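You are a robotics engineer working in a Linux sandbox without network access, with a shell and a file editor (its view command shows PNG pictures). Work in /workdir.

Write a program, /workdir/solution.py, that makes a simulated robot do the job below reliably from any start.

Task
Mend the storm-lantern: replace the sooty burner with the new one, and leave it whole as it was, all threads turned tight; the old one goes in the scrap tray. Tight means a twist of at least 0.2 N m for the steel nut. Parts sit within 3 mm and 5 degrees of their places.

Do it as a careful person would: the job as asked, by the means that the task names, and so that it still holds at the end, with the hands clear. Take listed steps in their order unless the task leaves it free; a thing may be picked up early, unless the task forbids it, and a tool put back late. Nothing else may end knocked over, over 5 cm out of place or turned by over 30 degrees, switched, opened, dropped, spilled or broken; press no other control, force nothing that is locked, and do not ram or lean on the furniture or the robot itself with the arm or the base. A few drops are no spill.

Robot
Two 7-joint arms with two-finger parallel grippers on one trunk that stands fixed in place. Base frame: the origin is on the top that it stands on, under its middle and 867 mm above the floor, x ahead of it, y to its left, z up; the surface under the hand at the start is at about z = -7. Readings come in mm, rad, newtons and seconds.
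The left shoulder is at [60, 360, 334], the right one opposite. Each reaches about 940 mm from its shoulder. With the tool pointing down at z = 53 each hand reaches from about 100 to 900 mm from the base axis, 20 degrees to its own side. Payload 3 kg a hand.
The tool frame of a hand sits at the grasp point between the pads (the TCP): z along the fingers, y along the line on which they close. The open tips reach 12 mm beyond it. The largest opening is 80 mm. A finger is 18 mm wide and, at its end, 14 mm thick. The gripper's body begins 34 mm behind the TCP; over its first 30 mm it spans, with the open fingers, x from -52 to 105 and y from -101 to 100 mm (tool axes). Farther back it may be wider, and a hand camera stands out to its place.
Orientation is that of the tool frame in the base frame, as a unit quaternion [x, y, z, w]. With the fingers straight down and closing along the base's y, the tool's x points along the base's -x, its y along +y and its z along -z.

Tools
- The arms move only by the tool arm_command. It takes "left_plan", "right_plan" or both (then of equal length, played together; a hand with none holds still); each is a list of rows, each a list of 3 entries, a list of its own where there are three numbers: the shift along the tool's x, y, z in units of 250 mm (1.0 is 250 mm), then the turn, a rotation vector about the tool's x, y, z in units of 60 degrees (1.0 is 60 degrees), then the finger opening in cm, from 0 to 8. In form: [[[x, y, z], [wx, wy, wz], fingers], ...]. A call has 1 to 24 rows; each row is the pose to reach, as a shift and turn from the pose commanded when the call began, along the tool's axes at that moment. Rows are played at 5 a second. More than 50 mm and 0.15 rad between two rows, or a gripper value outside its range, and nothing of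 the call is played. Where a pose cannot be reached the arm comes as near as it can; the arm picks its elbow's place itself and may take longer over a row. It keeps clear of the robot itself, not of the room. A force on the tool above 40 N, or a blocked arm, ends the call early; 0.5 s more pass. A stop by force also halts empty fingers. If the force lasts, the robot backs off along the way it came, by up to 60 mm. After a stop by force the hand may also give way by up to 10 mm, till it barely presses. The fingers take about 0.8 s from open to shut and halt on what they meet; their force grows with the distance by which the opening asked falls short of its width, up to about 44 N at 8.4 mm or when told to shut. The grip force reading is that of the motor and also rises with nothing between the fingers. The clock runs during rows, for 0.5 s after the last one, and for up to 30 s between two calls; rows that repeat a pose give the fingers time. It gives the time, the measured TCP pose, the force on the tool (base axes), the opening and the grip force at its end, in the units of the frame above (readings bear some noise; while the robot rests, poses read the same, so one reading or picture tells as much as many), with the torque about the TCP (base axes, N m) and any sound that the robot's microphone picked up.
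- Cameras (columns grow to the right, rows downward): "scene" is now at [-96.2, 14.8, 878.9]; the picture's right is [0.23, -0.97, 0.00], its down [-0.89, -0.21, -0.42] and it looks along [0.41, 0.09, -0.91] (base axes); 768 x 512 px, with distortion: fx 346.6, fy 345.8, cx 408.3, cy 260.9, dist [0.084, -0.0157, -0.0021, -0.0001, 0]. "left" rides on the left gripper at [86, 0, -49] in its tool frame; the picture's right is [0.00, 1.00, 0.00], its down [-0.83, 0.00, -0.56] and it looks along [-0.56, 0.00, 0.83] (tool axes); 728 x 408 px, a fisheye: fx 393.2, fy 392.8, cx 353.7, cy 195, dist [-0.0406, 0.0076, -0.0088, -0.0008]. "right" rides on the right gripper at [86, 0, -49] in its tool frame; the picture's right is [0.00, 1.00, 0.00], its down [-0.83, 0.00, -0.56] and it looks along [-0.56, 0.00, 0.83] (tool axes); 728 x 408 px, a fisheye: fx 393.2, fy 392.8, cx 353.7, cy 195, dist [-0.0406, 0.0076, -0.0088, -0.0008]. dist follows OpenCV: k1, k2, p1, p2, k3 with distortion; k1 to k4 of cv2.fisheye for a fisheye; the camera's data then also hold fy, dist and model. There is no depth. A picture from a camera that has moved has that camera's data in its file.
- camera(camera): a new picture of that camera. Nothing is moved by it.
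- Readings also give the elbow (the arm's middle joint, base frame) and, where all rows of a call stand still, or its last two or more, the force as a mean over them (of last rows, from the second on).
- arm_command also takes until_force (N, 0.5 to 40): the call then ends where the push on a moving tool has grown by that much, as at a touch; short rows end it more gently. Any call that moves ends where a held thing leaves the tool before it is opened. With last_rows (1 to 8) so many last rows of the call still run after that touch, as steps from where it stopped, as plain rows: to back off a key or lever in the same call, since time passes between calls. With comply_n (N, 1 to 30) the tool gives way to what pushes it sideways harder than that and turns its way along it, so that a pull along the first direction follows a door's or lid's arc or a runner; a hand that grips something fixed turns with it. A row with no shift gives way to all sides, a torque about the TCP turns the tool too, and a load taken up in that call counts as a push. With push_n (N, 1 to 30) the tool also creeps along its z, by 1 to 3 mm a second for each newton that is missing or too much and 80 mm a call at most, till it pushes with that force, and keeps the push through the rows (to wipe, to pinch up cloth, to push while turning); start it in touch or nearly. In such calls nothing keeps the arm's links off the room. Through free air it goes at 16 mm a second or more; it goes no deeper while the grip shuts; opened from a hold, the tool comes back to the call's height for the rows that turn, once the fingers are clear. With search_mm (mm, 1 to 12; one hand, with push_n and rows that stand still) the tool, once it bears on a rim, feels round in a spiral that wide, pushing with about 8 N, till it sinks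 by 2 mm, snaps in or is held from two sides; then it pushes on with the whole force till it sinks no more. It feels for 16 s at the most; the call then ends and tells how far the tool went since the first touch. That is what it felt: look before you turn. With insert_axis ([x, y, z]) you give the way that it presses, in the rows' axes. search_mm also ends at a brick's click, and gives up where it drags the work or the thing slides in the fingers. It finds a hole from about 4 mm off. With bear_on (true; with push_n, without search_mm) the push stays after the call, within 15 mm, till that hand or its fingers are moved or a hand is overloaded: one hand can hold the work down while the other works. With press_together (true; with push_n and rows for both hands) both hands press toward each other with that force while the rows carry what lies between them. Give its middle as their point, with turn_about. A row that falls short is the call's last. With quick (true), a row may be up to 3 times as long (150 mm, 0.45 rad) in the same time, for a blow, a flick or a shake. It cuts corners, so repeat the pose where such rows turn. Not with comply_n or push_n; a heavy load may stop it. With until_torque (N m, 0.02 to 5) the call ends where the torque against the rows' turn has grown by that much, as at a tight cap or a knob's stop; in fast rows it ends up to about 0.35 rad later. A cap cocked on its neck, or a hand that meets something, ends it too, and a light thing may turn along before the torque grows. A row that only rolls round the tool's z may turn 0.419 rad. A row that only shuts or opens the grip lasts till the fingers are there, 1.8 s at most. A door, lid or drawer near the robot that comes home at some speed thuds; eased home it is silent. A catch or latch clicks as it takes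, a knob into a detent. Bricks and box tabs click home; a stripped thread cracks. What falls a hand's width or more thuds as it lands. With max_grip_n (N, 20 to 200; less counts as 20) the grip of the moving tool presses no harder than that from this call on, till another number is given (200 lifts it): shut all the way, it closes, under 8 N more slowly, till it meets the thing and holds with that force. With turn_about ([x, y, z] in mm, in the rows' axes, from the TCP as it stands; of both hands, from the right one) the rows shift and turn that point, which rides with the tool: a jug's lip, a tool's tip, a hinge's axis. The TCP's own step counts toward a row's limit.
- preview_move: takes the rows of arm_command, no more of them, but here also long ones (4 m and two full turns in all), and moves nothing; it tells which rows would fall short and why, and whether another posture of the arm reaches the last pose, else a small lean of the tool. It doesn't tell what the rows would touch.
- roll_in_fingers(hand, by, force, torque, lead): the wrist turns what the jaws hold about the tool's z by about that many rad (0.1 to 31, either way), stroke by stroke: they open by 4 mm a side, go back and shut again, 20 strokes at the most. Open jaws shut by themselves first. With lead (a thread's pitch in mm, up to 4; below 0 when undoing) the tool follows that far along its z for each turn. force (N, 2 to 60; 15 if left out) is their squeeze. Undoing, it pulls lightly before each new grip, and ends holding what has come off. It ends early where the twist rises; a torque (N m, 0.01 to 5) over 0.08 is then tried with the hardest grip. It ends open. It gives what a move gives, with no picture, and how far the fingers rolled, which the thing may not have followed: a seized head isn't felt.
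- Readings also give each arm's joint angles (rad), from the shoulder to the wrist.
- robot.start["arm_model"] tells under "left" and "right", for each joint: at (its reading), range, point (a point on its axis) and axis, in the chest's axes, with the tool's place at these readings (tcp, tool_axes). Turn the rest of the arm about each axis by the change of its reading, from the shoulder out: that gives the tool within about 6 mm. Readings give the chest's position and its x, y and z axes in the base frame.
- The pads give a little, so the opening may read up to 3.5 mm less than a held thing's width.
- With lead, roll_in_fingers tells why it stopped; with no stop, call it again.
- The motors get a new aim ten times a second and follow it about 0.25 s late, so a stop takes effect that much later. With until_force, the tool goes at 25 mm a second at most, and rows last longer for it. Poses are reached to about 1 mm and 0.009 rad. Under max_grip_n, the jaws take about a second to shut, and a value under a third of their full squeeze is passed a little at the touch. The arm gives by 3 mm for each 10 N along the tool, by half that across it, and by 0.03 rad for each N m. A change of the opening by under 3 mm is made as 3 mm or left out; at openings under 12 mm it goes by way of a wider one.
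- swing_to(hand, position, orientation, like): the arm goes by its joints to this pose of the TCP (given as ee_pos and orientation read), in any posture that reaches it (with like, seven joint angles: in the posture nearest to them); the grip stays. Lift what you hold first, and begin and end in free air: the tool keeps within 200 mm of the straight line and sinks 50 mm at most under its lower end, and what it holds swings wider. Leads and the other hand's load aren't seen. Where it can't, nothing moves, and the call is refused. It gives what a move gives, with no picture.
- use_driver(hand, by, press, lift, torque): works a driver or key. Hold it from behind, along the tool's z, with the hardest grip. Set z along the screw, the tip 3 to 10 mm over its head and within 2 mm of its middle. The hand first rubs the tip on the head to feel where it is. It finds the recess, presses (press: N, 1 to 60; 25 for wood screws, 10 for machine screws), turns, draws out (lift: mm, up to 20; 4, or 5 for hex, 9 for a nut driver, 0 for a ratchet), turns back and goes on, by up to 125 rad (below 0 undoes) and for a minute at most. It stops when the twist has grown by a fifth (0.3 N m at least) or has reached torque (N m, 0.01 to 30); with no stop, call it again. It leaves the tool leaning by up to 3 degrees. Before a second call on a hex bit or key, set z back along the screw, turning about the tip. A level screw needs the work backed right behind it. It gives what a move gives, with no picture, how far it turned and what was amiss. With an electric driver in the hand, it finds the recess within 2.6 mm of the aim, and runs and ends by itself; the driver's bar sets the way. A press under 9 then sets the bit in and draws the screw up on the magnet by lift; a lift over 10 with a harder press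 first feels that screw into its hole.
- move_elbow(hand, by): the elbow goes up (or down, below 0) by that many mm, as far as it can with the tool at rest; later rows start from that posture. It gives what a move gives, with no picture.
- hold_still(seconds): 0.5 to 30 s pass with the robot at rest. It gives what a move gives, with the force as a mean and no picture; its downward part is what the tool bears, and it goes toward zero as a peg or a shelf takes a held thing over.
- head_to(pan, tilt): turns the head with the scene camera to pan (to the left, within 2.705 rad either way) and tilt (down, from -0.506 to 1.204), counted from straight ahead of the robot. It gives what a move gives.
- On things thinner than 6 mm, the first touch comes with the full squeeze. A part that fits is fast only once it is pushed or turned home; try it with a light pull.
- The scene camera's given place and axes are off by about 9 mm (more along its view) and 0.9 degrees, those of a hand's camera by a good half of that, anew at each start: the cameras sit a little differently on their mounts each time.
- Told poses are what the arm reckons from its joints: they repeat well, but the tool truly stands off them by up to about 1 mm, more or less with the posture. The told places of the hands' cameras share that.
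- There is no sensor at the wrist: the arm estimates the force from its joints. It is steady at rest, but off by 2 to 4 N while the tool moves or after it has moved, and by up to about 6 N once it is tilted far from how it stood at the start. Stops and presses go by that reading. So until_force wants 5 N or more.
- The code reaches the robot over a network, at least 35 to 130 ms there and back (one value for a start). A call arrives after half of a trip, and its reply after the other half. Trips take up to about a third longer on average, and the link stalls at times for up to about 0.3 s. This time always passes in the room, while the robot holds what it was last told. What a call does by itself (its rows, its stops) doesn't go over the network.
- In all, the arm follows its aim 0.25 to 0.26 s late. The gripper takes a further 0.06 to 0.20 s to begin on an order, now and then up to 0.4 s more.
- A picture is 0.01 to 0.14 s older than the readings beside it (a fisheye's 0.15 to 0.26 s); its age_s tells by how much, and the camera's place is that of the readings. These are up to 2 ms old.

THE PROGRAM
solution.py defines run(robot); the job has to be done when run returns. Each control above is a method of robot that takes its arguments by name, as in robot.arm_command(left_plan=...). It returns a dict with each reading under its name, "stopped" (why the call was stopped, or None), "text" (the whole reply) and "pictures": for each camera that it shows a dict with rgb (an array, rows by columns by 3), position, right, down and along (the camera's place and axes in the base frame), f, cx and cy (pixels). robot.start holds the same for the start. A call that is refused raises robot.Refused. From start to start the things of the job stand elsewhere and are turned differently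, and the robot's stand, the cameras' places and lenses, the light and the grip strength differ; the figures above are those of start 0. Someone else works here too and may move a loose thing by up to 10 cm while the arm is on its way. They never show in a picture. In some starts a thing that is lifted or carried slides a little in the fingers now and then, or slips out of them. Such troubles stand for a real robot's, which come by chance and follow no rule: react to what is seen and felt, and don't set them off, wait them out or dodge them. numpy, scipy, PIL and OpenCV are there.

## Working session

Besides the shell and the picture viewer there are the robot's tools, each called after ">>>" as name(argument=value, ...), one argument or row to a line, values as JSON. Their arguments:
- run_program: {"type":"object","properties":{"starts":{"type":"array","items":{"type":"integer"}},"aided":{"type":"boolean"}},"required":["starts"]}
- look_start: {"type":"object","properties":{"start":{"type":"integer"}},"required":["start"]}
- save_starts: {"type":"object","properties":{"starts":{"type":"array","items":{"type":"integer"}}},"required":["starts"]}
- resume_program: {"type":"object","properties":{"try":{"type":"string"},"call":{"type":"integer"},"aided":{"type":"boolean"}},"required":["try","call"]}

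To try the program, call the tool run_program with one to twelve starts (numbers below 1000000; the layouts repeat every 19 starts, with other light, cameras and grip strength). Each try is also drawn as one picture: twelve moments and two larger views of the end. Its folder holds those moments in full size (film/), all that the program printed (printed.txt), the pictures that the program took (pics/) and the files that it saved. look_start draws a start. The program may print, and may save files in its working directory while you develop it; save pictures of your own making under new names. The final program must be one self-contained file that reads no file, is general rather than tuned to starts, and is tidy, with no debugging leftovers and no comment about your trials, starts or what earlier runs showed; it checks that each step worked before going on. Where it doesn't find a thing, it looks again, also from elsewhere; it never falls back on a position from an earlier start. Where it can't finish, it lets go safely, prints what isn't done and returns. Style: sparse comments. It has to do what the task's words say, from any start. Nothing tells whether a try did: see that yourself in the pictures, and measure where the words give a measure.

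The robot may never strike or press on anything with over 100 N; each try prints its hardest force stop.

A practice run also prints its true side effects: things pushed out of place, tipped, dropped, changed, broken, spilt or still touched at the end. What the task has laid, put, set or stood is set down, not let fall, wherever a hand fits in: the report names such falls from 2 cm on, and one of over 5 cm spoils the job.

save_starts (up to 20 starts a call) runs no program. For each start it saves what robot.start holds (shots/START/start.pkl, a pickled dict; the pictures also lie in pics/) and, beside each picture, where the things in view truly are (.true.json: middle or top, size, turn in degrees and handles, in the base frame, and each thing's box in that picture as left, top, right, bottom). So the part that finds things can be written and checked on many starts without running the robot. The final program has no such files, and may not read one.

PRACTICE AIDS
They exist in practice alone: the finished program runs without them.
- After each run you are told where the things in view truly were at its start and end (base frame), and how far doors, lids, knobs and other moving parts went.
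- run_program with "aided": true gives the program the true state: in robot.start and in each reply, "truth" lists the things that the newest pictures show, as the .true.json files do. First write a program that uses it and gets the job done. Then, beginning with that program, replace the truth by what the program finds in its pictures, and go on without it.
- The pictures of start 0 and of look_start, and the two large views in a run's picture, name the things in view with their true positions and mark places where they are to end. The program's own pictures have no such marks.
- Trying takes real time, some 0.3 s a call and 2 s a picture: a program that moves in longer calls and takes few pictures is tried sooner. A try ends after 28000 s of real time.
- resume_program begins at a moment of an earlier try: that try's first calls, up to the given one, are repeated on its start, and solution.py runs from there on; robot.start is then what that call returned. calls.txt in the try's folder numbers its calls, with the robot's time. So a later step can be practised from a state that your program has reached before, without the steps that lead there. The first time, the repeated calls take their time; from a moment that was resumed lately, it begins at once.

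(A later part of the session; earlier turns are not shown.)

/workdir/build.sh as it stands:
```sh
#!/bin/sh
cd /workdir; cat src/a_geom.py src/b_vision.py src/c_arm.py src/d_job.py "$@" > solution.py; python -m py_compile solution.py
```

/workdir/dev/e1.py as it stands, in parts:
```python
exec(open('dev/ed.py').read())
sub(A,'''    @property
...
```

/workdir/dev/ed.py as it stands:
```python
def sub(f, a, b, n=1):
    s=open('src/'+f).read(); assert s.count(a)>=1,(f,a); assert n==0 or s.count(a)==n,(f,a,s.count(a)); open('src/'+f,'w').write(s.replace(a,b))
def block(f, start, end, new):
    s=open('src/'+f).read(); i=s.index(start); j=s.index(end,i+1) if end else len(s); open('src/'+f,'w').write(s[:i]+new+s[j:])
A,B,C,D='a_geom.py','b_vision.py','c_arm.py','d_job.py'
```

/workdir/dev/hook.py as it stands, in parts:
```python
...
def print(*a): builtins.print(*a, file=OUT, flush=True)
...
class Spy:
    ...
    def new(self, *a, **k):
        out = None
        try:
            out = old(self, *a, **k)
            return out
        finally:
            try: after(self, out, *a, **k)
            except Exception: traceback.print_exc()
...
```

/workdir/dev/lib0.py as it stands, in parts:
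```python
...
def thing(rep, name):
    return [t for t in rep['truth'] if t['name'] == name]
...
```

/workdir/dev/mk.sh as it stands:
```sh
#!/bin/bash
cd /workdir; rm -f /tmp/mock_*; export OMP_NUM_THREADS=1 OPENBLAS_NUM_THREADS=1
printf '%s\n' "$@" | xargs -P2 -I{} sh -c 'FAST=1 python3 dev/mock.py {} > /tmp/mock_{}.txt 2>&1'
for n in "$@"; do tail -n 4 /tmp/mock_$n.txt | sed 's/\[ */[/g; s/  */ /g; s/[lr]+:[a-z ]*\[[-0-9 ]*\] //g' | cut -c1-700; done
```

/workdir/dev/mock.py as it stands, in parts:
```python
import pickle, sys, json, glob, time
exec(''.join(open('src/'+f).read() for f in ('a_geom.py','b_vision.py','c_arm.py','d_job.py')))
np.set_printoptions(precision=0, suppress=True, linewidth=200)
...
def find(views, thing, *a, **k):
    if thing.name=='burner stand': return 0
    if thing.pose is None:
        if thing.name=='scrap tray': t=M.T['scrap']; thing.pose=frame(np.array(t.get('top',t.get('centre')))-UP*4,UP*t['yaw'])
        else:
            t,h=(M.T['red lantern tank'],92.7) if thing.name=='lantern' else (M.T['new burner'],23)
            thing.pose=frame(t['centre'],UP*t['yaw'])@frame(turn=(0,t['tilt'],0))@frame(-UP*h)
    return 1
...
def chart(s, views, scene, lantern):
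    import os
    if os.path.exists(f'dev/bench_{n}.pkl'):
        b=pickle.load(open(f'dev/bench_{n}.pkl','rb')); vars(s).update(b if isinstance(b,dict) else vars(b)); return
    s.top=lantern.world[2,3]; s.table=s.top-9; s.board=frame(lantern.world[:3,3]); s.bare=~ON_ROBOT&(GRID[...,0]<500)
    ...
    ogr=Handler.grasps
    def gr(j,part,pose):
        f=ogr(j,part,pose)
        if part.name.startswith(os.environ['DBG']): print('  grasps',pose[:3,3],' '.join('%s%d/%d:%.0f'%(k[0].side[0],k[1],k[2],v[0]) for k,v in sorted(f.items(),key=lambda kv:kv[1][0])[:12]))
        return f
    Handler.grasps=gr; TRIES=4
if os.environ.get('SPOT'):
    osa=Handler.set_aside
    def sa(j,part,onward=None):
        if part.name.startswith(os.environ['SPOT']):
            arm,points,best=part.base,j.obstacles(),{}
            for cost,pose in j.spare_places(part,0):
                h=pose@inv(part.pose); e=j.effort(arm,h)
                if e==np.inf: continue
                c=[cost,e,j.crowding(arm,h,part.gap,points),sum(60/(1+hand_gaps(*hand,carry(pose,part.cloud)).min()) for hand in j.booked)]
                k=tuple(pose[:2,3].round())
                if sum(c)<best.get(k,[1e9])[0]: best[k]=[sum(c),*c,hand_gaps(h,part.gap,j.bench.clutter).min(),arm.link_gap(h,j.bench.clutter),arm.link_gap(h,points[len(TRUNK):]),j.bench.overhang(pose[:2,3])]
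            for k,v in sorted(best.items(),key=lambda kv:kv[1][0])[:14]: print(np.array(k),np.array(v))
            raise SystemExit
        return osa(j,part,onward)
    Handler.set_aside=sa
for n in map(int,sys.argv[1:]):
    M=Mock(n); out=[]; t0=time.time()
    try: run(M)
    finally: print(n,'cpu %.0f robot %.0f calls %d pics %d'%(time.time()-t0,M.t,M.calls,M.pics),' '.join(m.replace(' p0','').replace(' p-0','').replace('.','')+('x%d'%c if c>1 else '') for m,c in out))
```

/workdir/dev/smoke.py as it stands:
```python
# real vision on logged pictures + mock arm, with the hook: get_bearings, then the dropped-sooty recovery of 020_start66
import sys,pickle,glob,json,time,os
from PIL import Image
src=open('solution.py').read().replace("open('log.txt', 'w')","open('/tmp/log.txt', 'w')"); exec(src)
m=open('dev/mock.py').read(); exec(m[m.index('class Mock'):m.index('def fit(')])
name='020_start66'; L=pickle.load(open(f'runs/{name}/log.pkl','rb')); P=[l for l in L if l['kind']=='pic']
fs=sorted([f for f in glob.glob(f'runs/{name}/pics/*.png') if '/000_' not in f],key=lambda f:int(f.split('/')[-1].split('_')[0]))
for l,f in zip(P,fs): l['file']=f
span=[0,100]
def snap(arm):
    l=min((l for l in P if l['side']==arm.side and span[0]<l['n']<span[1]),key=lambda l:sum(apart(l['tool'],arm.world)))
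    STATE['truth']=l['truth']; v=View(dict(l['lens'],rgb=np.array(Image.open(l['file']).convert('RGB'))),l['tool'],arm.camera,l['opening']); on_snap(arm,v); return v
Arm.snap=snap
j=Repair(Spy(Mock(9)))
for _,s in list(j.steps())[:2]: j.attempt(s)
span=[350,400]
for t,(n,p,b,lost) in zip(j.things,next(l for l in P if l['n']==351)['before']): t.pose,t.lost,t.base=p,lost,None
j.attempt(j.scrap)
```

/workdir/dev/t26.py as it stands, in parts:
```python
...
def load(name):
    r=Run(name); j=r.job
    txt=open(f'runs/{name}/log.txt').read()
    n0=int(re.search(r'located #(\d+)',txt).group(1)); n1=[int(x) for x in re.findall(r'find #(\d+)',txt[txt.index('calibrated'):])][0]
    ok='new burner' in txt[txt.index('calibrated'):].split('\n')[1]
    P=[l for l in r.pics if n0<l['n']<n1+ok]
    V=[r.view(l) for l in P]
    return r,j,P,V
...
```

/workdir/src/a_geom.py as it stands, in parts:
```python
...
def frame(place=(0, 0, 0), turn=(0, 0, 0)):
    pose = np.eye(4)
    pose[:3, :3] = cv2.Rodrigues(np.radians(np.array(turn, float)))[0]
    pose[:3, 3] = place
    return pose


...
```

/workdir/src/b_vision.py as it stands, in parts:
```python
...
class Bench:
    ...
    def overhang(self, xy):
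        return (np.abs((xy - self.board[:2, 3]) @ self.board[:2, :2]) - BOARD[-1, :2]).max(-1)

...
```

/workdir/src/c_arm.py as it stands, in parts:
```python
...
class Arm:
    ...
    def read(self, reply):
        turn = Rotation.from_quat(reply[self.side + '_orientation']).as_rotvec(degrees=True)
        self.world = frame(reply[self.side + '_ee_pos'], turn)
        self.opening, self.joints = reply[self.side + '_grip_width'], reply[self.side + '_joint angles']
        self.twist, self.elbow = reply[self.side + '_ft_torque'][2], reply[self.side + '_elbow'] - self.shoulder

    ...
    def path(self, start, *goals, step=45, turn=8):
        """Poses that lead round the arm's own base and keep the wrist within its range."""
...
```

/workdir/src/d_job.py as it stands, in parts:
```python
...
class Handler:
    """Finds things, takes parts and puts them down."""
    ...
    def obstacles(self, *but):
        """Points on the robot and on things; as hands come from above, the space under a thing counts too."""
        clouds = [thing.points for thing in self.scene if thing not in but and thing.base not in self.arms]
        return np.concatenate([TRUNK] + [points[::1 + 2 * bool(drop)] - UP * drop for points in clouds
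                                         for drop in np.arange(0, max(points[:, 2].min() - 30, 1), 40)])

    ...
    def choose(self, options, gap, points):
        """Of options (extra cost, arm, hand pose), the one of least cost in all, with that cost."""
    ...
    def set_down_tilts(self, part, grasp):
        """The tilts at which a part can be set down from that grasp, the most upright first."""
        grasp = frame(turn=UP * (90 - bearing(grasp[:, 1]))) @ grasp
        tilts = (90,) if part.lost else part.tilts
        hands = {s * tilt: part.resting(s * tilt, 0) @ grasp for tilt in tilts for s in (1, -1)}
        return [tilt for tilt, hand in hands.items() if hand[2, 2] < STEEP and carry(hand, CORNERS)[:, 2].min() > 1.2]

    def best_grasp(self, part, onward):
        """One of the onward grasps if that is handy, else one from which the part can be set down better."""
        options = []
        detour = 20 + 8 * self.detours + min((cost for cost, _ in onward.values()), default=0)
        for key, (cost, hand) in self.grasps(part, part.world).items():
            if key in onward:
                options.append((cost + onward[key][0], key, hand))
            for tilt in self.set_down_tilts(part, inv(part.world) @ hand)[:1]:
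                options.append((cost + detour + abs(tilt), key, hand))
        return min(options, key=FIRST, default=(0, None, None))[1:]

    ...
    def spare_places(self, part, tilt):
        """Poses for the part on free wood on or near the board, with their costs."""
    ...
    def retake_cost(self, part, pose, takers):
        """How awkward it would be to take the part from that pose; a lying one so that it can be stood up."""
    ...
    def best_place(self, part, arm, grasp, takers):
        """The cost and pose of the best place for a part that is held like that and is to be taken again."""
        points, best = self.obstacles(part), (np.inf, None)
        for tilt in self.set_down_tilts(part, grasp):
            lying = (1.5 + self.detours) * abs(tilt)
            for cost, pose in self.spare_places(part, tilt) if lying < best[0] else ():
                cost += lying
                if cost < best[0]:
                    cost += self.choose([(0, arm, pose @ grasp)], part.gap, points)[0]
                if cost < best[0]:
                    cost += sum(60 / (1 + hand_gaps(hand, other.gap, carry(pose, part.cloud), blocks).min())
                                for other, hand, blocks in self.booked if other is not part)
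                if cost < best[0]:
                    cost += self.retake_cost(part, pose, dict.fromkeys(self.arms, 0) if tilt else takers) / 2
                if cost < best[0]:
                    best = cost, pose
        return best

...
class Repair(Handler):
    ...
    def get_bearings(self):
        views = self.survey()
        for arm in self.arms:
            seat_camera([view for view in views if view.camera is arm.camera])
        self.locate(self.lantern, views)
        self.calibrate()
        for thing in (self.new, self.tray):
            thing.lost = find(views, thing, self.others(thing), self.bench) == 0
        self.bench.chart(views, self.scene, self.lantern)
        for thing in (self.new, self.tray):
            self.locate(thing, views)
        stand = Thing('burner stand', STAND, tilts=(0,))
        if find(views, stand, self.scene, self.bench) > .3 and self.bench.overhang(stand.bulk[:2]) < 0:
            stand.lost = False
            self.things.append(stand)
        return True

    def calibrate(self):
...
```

```bash
cd /workdir && sed -i 's/def gr(j,part,pose):/def gr(j,part,pose,*a):/; s/f=ogr(j,part,pose)/f=ogr(j,part,pose,*a)/; s/\[:12\]))$/[:40]))/' dev/mock.py && sed "s#open('src/'+f)#open('dev/src_023/'+f)#" dev/mock.py > /tmp/mock_old.py && (OMP_NUM_THREADS=1 FAST=1 DBG=new timeout 40 python3 -u /tmp/mock_old.py 11 | cut -c1-460 | head -3 > /tmp/o.txt &  OMP_NUM_THREADS=1 FAST=1 DBG=new timeout 40 python3 -u dev/mock.py 11 | cut -c1-460 | head -8; wait; echo; cat /tmp/o.txt); diff dev/src_023/d_job.py src/d_job.py | head -80
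```

```text
  grasps [260.  55.  44.] r0/0:5 l0/0:6
  grasps [260.  55.  44.] r0/0:5 l0/0:6
  grasps [347. 319.  24.] r140/0:14 r-120/0:16 r120/0:16 r130/0:16 r150/0:18 l-120/0:22 l120/0:23 r-130/0:67 l-110/0:69 l-100/0:69 l110/0:69 r110/0:70 l100/0:70 r-110/0:70 l-90/0:70 r100/0:105 r-100/0:106 l-80/0:138 r-90/0:151 r-80/0:225 l-70/0:293
  grasps [347. 319.  24.] r140/0:14 r-120/0:16 r120/0:16 r130/0:16 r150/0:18 l-120/0:22 l120/0:23 r-130/0:67 l-110/0:69 l-100/0:69 l110/0:69 r110/0:70 l100/0:70 r-110/0:70 l-90/0:70 r100/0:105 r-100/0:106 l-80/0:138 r-90/0:151 r-80/0:225 l-70/0:293
  grasps [260.  55.  44.] r0/0:5 l0/0:6
  grasps [269. 196.  24.] r130/0:12 r-110/0:14 r140/0:16
  grasps [269. 196.  24.] r130/0:12 r-110/0:14 r140/0:16
  grasps [260.  55.  44.] r0/0:5 l0/0:6

  grasps [260.  55.  44.] r0/0:5 l0/0:6
  grasps [260.  55.  44.] r0/0:5 l0/0:6
  grasps [347. 319.  24.] r140/0:14 r-120/0:16 r120/0:16 r130/0:16 r150/0:18 l-120/0:22 l120/0:23 r-130/0:37 l-110/0:39 l-100/0:39 l110/0:39 r110/0:40 l100/0:40 r-110/0:40 l-90/0:40 r100/0:75 r-100/0:76 l-80/0:108 r-90/0:121 r-80/0:195 l-70/0:263
14c14
<         self.misfit = self.detours = self.fumbles = 0
---
>         self.misfit = self.detours = 0
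35c35
<         corners = carry(pose, CORNERS)
---
>         corners = carry(pose, np.r_[CORNERS, list(product((-9.5, 9.5), (-gap / 2 - 20, gap / 2 + 20), (10.5,)))])
41c41
<         if clutter < 3 and self.bench.overhang(pose[:2, 3]) > 150:
---
>         if links < -12 or clutter < 3 and self.bench.overhang(pose[:2, 3]) > 150:
43c43
<         return (4 / gaps).sum() + 20 * np.exp(-links / 9) + 18 * np.exp(-clutter / 22) + 15 * (clutter < 3)
---
>         return (4 / gaps).sum() + 20 * np.exp(-links / 9) + 18 * np.exp(-clutter / 22) + 45 * (clutter < 3)
106,110c106
< 
<         def hidden(eye):
<             return np.any([solid.cut(carry(inv(other.world), thing.points[::12]), carry(inv(other.world), eye))[0]
<                            for other in others if other.base is not thing for solid in other.solids], axis=0).mean()
< 
---
>         hidden = partial(masked, thing.points[::12], bodies=[other for other in others if other.base is not thing])
115c111
<                 options.append((distance / 30 + 15 * hidden((pose @ arm.camera.pose)[:3, 3]), arm, pose))
---
>                 options.append((distance / 30 + 15 * hidden((pose @ arm.camera.pose)[:3, 3]).mean(), arm, pose))
126c122
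<             dismissed = []
---
>             dismissed, enough = [thing.bulk] if thing.fumbles == 5 and not shift else [], SURE + .07 * (not shift)
130c126
<                     seen = close and find(close, thing, self.others(thing), self.bench, dismissed) > SURE
---
>                     seen = close and find(close, thing, self.others(thing), self.bench, dismissed) > enough
171c167,172
<         if track(views, thing, thing.spread(3, rise), self.scene) < SURE:
---
>         score = track(views, thing, thing.spread(3, rise), self.scene)
>         if isinstance(thing, Nut):
>             this_side_up, thing.pose = thing.pose, thing.pose @ frame(2 * thing.solids[0].middle, (180, 0, 0))
>             if track(views, thing, thing.spread(3, rise), self.scene) < score + .05:
>                 thing.pose = this_side_up
>         if score < SURE:
182c183
<         best, spread = (SURE / 2, held), (4, .1, 2 if part.paint == 'glass' else 4, .3, 6, .3 if part.round else 4)
---
>         best = SURE / 2, held
184c185
<             for slide in (0, 4, 8):
---
>             for slide, swivel in product((0, 4, 8), (6,) if angle else (.3, 6)):
185a187
>                 spread = 4, .1, 2 if part.paint == 'glass' else 4, .3, swivel, .3 if part.round else 4
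187c189,190
<                 best = max(best, (score - slide / 150 - (apart(held, part.pose)[1] > 8) / 9, part.pose), key=FIRST)
---
>                 doubt = (slide + swivel) / 150 + (apart(held, part.pose)[1] > 8) / 12
>                 best = max(best, (score - doubt, part.pose), key=FIRST)
213c216
<     def rests(self, part, grasp):
---
>     def set_down_tilts(self, part, grasp):
227c230
<             for tilt in self.rests(part, inv(part.world) @ hand)[:1]:
---
>             for tilt in self.set_down_tilts(part, inv(part.world) @ hand)[:1]:
229,233c232
<         if not options:
<             self.make_way(part)
<             part.lost = part.base is None and self.fumbles == 2
<             self.stuck(f'no hand can get at the {part.name}')
<         return min(options, key=FIRST)[1:]
---
>         return min(options, key=FIRST, default=(0, None, None))[1:]
237,238c236,237
<         self.fumbles += 1
<         if self.fumbles > 2 and self.fumbles % 2 and part.width < 40:
---
```

```bash
cd /workdir && python3 - <<'E'
s=open('dev/mock.py').read()
a=s.index("if os.environ.get('SPOT'):"); b=s.index("for n in map(int,sys.argv[1:])")
s=s[:a]+'''if os.environ.get('SPOT'):
    obp=Handler.best_place; CNT=[0]
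    def bp(j,part,arm,grasp,takers):
        if part.name.startswith(os.environ['SPOT']):
            points,best=j.obstacles(part),{}
            for tilt in j.set_down_tilts(part,grasp)[:1]:
                for cost,pose in j.spare_places(part,tilt):
                    e=j.choose([(0,arm,pose@grasp)],part.gap,points)[0]
                    if e==np.inf: continue
                    c=[cost,e,j.retake_cost(part,pose,dict.fromkeys(j.arms,0) if tilt else takers)]
                    k=tuple(pose[:2,3].round(-1))
                    if sum(c)<best.get(k,[1e9])[0]: best[k]=[sum(c),*c,tilt]
            for k,v in sorted(best.items(),key=lambda kv:kv[1][0])[:8]: print(np.array(k),np.array(v))
            print(); CNT[0]+=1
            if CNT[0]>int(os.environ.get('N',0)): raise SystemExit
        return obp(j,part,arm,grasp,takers)
    Handler.best_place=bp
'''+s[b:]
open('dev/mock.py','w').write(s)
E
OMP_NUM_THREADS=1 FAST=1 SPOT=new N=2 timeout 300 python3 -u dev/mock.py 11 | cut -c1-200
```

```text
[270. 200.] [ 98.   3.  15.  80. -90.]
[300. 180.] [100.   4.  16.  80. -90.]
[250. 200.] [100.   3.  17.  80. -90.]
[300. 260.] [101.   1.  72.  27. -90.]
[250. 220.] [101.   2.  20.  80. -90.]
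[260. 220.] [102.   2.  20.  80. -90.]
[380. 230.] [102.   2.  87.  13. -90.]
[280. 220.] [103.   1.  21.  80. -90.]

[340. 270.] [ 82.   2.  13.  67. -90.]
[360. 270.] [ 82.   3.  13.  66. -90.]
[360. 250.] [ 82.   2.  13.  67. -90.]
[360. 290.] [ 83.   3.  13.  67. -90.]
[360. 230.] [ 84.   2.  15.  67. -90.]
[360. 310.] [ 84.   3.  14.  67. -90.]
[380. 290.] [ 85.   5.  13.  67. -90.]
[380. 310.] [ 85.   4.  13.  67. -90.]

[290. 250.] [ 86.   1.  74.  11. -51.]
[290. 270.] [ 88.   2.  75.  11. -51.]
[290. 290.] [ 93.   4.  75.  14. -51.]
[410. 290.] [ 95.   7.  22.  66. -51.]
[410. 310.] [ 95.   7.  23.  66. -51.]
[270. 190.] [ 95.   2.  14.  80. -51.]
[250. 190.] [ 96.   1.  14.  80. -51.]
[290. 280.] [ 96.   2.  79.  15. -51.]

11 cpu 49 robot 148 calls 65 pics 24 r+:new [363 316] p19 t121 r-:new [259 179] p50 t90 r+:new [259 179] p40 t90 r-:new [239 199] p40 t90 r+:new [239 199] p10 t90
```

```bash
cd /workdir && cat dev/t7.py | head -30; ls runs 2>/dev/null | tail -30; ls -d */ ; ls shots/11/pics; ls dev/bench_*
```

```text
exec(open('dev/rp.py').read())
ims=[]
for s in sys.argv[2:]:
    r=Run(f'{sys.argv[1]}_start{s}'); t=time.time(); im=bench_pic(r).crop((360,0,720,135)); print(s,len(r.B.clutter),'%.1f'%(time.time()-t),end='; '); ImageDraw.Draw(im).text((2,2),s,fill=(255,255,0)); ims.append(im)
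    pickle.dump(vars(r.B),open(f'dev/bench_{int(s)%19}.pkl','wb'))
sheet(ims,2,2)
020_start53
020_start54
020_start55
020_start56
020_start60
020_start61
020_start65
020_start66
020_start68
021_start65
022_start50
022_start53
022_start54
022_start57
022_start58
022_start59
022_start62
022_start63
022_start64
022_start65
023_start50
023_start53
023_start54
023_start57
023_start58
023_start59
023_start62
023_start63
023_start64
023_start65
__pycache__/
dev/
pics/
runs/
shots/
src/
start0/
v/
000_left.json
000_left.png
000_left.true.json
000_right.json
000_right.png
000_right.true.json
000_scene.json
000_scene.png
000_scene.true.json
dev/bench_0.pkl
dev/bench_1.pkl
dev/bench_10.pkl
dev/bench_11.pkl
dev/bench_12.pkl
dev/bench_15.pkl
dev/bench_16.pkl
dev/bench_17.pkl
dev/bench_2.pkl
dev/bench_3.pkl
dev/bench_4.pkl
dev/bench_5.pkl
dev/bench_6.pkl
dev/bench_7.pkl
dev/bench_8.pkl
dev/bench_9.pkl
```

```bash
cd /workdir && ls runs | grep -E "start(11|30|49|68)$"; python3 - <<'E'
import pickle, numpy as np
from PIL import Image, ImageDraw
b=pickle.load(open('dev/bench_11.pkl','rb'))
im=Image.open('shots/11/pics/000_scene.png').convert('RGB')
m=Image.fromarray((b['bare']*120+60).astype('uint8')[::-1,::-1]).resize((720,270)).convert('RGB'); d=ImageDraw.Draw(m)
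f=lambda x,y:((720-y)/2,(600-x)/2)
for x,y,z in b['clutter']:
    u,v=f(x,y); d.ellipse((u-2,v-2,u+2,v+2),fill=(255,int(min(z,255)),0))
from itertools import product
c=[f(*(b['board']@[x,y,0,1])[:2]) for x,y in ((88,310),(88,-310),(-88,-310),(-88,310))]; d.polygon(c,outline=(0,255,0))
for p in ((363,316),(260,55)): u,v=f(*p); d.ellipse((u-4,v-4,u+4,v+4),fill=(0,0,255))
o=Image.new('RGB',(768,782)); o.paste(im,(0,0)); o.paste(m,(0,512)); o.save('v/a.png')
E
```

```text
008_start11
014_start11
015_start11
019_start49
020_start68
```

View /workdir/v/a.png

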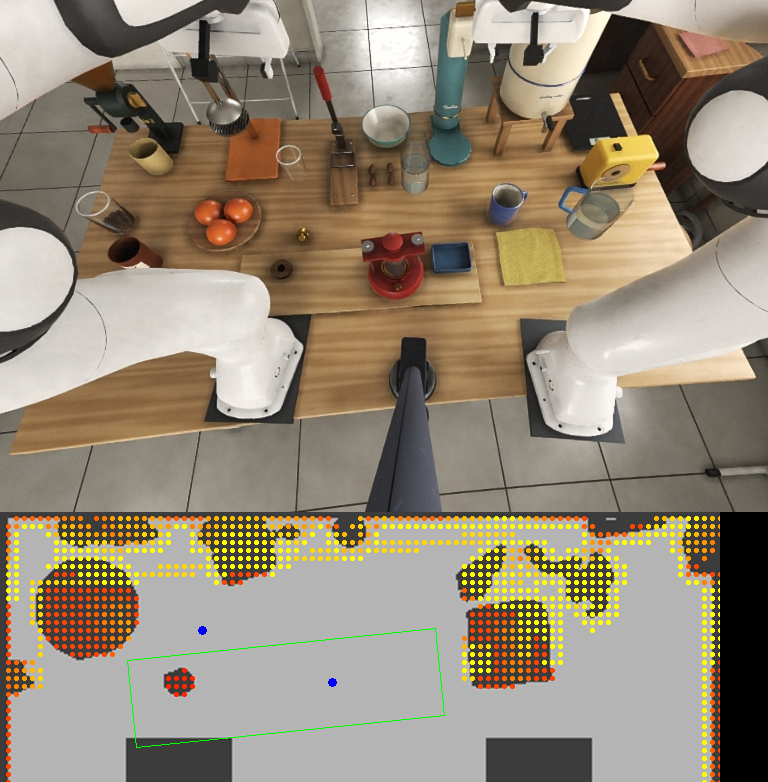

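```bash
cd /workdir && python3 - <<'E'
exec(open('dev/ed.py').read())
sub(D,"""            self.things.append(stand)
""","""            self.things.append(stand)
            self.bench.chart(views, self.scene, self.lantern)
""")
s=open('dev/mock.py').read()
s=s.replace("    if thing.name=='burner stand': return 0\n","""    if thing.name=='burner stand':
        b=a[1]; on=(b.overhang(b.clutter[:,:2])<-5)&(b.clutter[:,2]<75)
        if not on.any(): return 0
        thing.pose=frame((*np.median(b.clutter[on],0)[:2],b.top)); b.clutter=b.clutter[norm(b.clutter[:,:2]-thing.pose[:2,3],axis=1)>50]; b.done=True; return 1
""").replace("    import os\n    if os.path.exists","    import os\n    if hasattr(s,'done'): return\n    if os.path.exists")
open('dev/mock.py','w').write(s)
E
timeout 570 dev/mk.sh 11 15 12 16 1 2 5 6
```

```text
Stopped: it went wrong too often. Not done: fit the new burner; fit the chimney; fit the hood; put a nut on and run it down; put a nut on and run it down; tighten a nut; tighten a nut; make sure that the new burner sits in its socket; make sure that the new burner sits in its socket; make sure that the sooty burner is still in the tray
11 cpu 167 robot 688 calls 353 pics 115 p19 t121 r-:new [401 279] p50 t90 p50 t90 r-:new [401 279] p50 t90 p50 t90 r-:new [401 279] p50 t90 p50 t90 r-:new [401 279] p50 t90 p50 t90 r-:new [401 279] p50 t90 r-:nut[340 360] r-:nut[380 220] p10 r-:hood[260 260] p10 r-:chim[400 80] r-:soot[319 -86] p51 t51 p40 t90 r-:new [401 279] p40 t90 p40 t90 r-:new [401 279] p40 t90 p40 t90 r-:new [401 279] p40 t90 p40 t90 r-:new [401 279] p40 t90 p40 t90 r-:new [401 279] p40 t90 p40 t90 r-:new [401 279] p40 t90 p40 t90 r-:new [401 279] p40 t90 p40 t90 r-:new [401 279] p40 t90 p40 t90 r-:new [401 279] p40 t90 p40 t90 r-:new [401 279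] p40 t90 p40 t90 r-:new [401 279] p40 t90 p40 t90 r-:new [401 279] p40 t90 
15 cpu 70 robot 603 calls 297 pics 93 p9 t121 r-:new [380 -102] p40 t90 t90 r-:new [381 -121] p39 t51 p-1 t51 l-:new [280 -20] p50 l-:nut[360 -40] r-:nut[360 20] r-:hood[200 -20] r-:chim[360 340] r-:soot[279 -159] p51 t51 r-:new [230 151] p-10 r-:chim[230 151] p-10 r-:hood[230 151] r-:nut[216 98] r+:nut[216 98]x2 p-10 r-:nut[244 204] p-10 r+:nut[244 204]x3 r+:nut[216 98]
12 cpu 68 robot 529 calls 267 pics 87 p30 r-:new [240 140] p30 r-:nut[260 220] r-:nut[300 120] l-:hood[360 -340] l-:chim[360 -20] l-:soot[289 -254] r-:new [237 -95] l-:chim[237 -95] l-:hood[237 -95] p-10 r-:nut[268 -141] p-10 r+:nut[268 -141]x2 r-:nut[206 -49] r+:nut[206 -49]x3 r+:nut[268 -141]
16 cpu 57 robot 562 calls 274 pics 87 l-:new [380 80] r-:nut[240 200] p30 l-:nut[220 100] p30 p-10 r-:hood[420 240] p-10 r-:chim[260 260] r-:soot[302 125] r-:new [293 372] r-:chim[293 372] p-10 r-:hood[293 372] p-10 r-:nut[287 317] r+:nut[287 317]x2 p10 r-:nut[299 427] p10 p30x3 r+:nut[287 317]
1 cpu 60 robot 495 calls 248 pics 84 l-:nut[360 -240] l-:nut[380 140] l-:hood[280 -320] l-:chim[380 -40] l-:soot[240 -207] r-:new [248 -30] r-:chim[248 -30] l-:hood[248 -30] l-:nut[237 -84] l+:nut[237 -84]x2 l-:nut[259 24] l+:nut[259 24]x3 l+:nut[237 -84]
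2 cpu 50 robot 478 calls 243 pics 84 l-:nut[340 80] l-:nut[180 -20] l-:hood[360 -20] l-:chim[360 180] l-:soot[276 -361] l-:new [234 -166] l-:chim[234 -166] l-:hood[234 -166] l-:nut[199 -208] l+:nut[199 -208]x2 l-:nut[269 -124] l+:nut[269 -124]x3 l+:nut[199 -208]
5 cpu 63 robot 555 calls 274 pics 87 p30 r-:new [320 180] p30 r-:nut[300 360] r-:nut[260 260] l-:hood[400 280] l-:chim[220 -80] l-:soot[296 -145] l-:new [258 32] l-:chim[258 32] l-:hood[258 32] p-10 r-:nut[236 -18] p-10 r+:nut[236 -18]x2 p10 r-:nut[280 82] p10 r+:nut[280 82]x3 r+:nut[236 -18]
6 cpu 58 robot 571 calls 279 pics 87 p20 r-:new [240 200] p20 r-:nut[280 240] r-:nut[360 160] l-:hood[220 60] l-:chim[280 -280] l-:soot[363 -280] r-:new [292 -80] l-:chim[292 -80] l-:hood[292 -80] r-:nut[291 -135] r+:nut[291 -135]x2 r-:nut[293 -25] r+:nut[293 -25]x3 r+:nut[291 -135]
```

```bash
cd /workdir && (OMP_NUM_THREADS=1 FAST=1 SPOT=new N=1 timeout 100 python3 -u dev/mock.py 11 | cut -c1-200 > /tmp/o.txt &  OMP_NUM_THREADS=1 FAST=1 DBG=new timeout 40 python3 -u dev/mock.py 11 | cut -c1-460 | uniq | head -5; wait; echo; cat /tmp/o.txt)
```

```text
  grasps [260.  55.  44.] r0/0:5 l0/0:6
  grasps [347. 319.  24.] r-130/0:10 r-120/0:11 r150/0:12 r140/0:14 r120/0:16 r130/0:16 l-120/0:17 l120/0:23 l-110/0:69 l-100/0:69 l110/0:69 r110/0:70 l100/0:70 r-110/0:70 l-90/0:70 r100/0:105 r-100/0:106 l-80/0:138 r-90/0:151 r-80/0:225 l-70/0:293
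  grasps [260.  55.  44.] r0/0:5 l0/0:6
  grasps [384. 289.  15.] r140/0:13 r130/0:14 r-100/0:16 r120/0:17 r90/0:66 r100/0:67 l-90/0:67 r-90/0:67 r110/0:67 l-80/0:68 l-70/0:69 l70/0:69 r80/0:74 r-80/0:74 r70/0:101 r-70/0:102 l-60/0:114 r-60/0:143 l-50/0:180 r-50/0:191 r-40/0:238 l-40/0:275
  grasps [260.  55.  44.] r0/0:5 l0/0:6

[380. 290.] [ 83.   4.  12.  67. -90.]
[380. 270.] [ 84.   4.  13.  67. -90.]
[380. 310.] [ 88.   3.  17.  67. -90.]
[380. 250.] [ 88.   4.  16.  68. -90.]
[300. 260.] [ 91.   2.  73.  17. -90.]
[240. 200.] [ 93.   3.  10.  80. -90.]
[400. 310.] [ 95.   5.  20.  70. -90.]
[260. 200.] [ 96.   3.  13.  80. -90.]

[380. 290.] [ 82.   3.  12.  67. -90.]
[380. 270.] [ 84.   3.  13.  67. -90.]
[380. 250.] [ 87.   3.  16.  68. -90.]
[380. 310.] [ 87.   3.  17.  67. -90.]
[300. 260.] [ 91.   2.  73.  17. -90.]
[240. 200.] [ 93.   3.  10.  80. -90.]
[400. 310.] [ 94.   5.  20.  70. -90.]
[260. 200.] [ 96.   3.  13.  80. -90.]

11 cpu 33 robot 123 calls 52 pics 21 r+:new [363 316] p19 t121 r-:new [401 279] p50 t90 r+:new [401 279] p50 t90
```

```bash
cd /workdir && python3 - <<'E'
exec(open('dev/ed.py').read())
sub(D,"""            lying = (1.5 + self.detours) * abs(tilt)
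            for cost, pose in self.spare_places(part, tilt) if lying < best[0] else ():
                cost += lying
""","""            for cost, pose in self.spare_places(part, tilt) if self.tilt_cost(tilt) < best[0] else ():
                cost += self.tilt_cost(tilt)
""")
sub(D,"options.append((cost + detour + abs(tilt), key, hand))","options.append((cost + detour + self.tilt_cost(tilt), key, hand))")
sub(D,"""    def best_grasp(self, part, onward):
""","""    def tilt_cost(self, tilt):
        return (1.5 + self.detours) * abs(tilt)

    def best_grasp(self, part, onward):
""")
sub(D,"+ 45 * (clutter < 3)","+ 35 * (clutter < 3)")
E
timeout 570 dev/mk.sh 11 15 7 9 10 13 14 18
```

```text
11 cpu 59 robot 562 calls 269 pics 87 p-21 t121 l-:new [360 401] p49 t51 l-:nut[360 240] l-:nut[360 300] p10 r-:hood[260 260] p10 r-:chim[400 80] r-:soot[319 -86] p51 t51 p51 t51 l-:new [260 55] l-:chim[260 55] p10 r-:hood[260 55] p10 p20 r-:nut[270 1] p20 r+:nut[270 1]x2 p-10 r-:nut[250 109] p-10 r+:nut[250 109]x3 r+:nut[270 1]
15 cpu 67 robot 552 calls 275 pics 90 p-21 t121 l-:new [281 -19] p49 t51 p-11 t51 r-:new [380 -120] p40 r-:nut[360 -0] r-:nut[280 -20] r-:hood[200 -20] r-:chim[360 80] r-:soot[279 -159] p51 t51 r-:new [230 151] r-:chim[230 151] r-:hood[230 151] r-:nut[216 98] r+:nut[216 98]x2 r-:nut[244 204] r+:nut[244 204]x3 r+:nut[216 98]
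7 cpu 55 robot 451 calls 241 pics 84 l-:nut[300 100] l-:nut[320 -20] l-:hood[240 -20] l-:chim[340 -120] l-:soot[275 -343] l-:new [225 -183] l-:chim[225 -183] l-:hood[225 -183] l-:nut[245 -234] l+:nut[245 -234]x2 l-:nut[205 -132] l+:nut[205 -132]x3 l+:nut[245 -234]
9 cpu 52 robot 461 calls 244 pics 84 l-:nut[340 -360] l-:nut[300 -380] p20 l-:hood[300 60] p20 l-:chim[360 -160] l-:soot[311 -290] l-:new [219 -134] l-:chim[219 -134] p20 l-:hood[219 -134] p20 l-:nut[242 -184] l+:nut[242 -184]x2 l-:nut[196 -84] l+:nut[196 -84]x3 l+:nut[242 -184]
10 cpu 58 robot 494 calls 252 pics 87 p30 r-:new [200 40] p30 l-:nut[360 -340] l-:nut[360 120] l-:hood[360 20] l-:chim[380 -220] l-:soot[282 -346] l-:new [238 -118] l-:chim[238 -118] p-10 l-:hood[238 -118] p-10 l-:nut[245 -173] l+:nut[245 -173]x2 p-10 l-:nut[231 -63] p-10 l+:nut[231 -63]x3 l+:nut[245 -173]
13 cpu 53 robot 519 calls 265 pics 87 p30 r-:new [280 280] p30 r-:nut[380 -200] r-:nut[300 360] r-:hood[380 180] r-:chim[400 -0] l-:soot[270 -246] r-:new [226 -2] r-:chim[226 -2] r-:hood[226 -2] r-:nut[228 -57] r+:nut[228 -57]x2 r-:nut[224 53] r+:nut[224 53]x3 r+:nut[228 -57]
14 cpu 49 robot 483 calls 247 pics 84 l-:nut[300 -360] l-:nut[360 -320] l-:hood[380 80] l-:chim[400 -100] l-:soot[256 -256] r-:new [243 -84] l-:chim[243 -84] l-:hood[243 -84] l-:nut[251 -138] l+:nut[251 -138]x2 l-:nut[235 -30] l+:nut[235 -30]x3 l+:nut[251 -138]
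18 cpu 54 robot 469 calls 247 pics 87 p-10 r-:new [300 380] p-10 r-:nut[380 -80] r-:nut[380 -160] r-:hood[400 300] r-:chim[400 80] r-:soot[273 -91] r-:new [249 109] r-:chim[249 109] r-:hood[249 109] r-:nut[249 54] r+:nut[249 54]x2 r-:nut[249 164] r+:nut[249 164]x3 r+:nut[249 54]
```

```bash
cd /workdir && ./build.sh dev/hook.py && timeout 500 python3 dev/smoke.py 2>&1 | tail -3; rm -rf dev/src_024; cp -r src dev/src_024
```

```text
  File "<string>", line 1651, in new
  File "<string>", line 1344, in attempt
Failure: it went wrong too often
```

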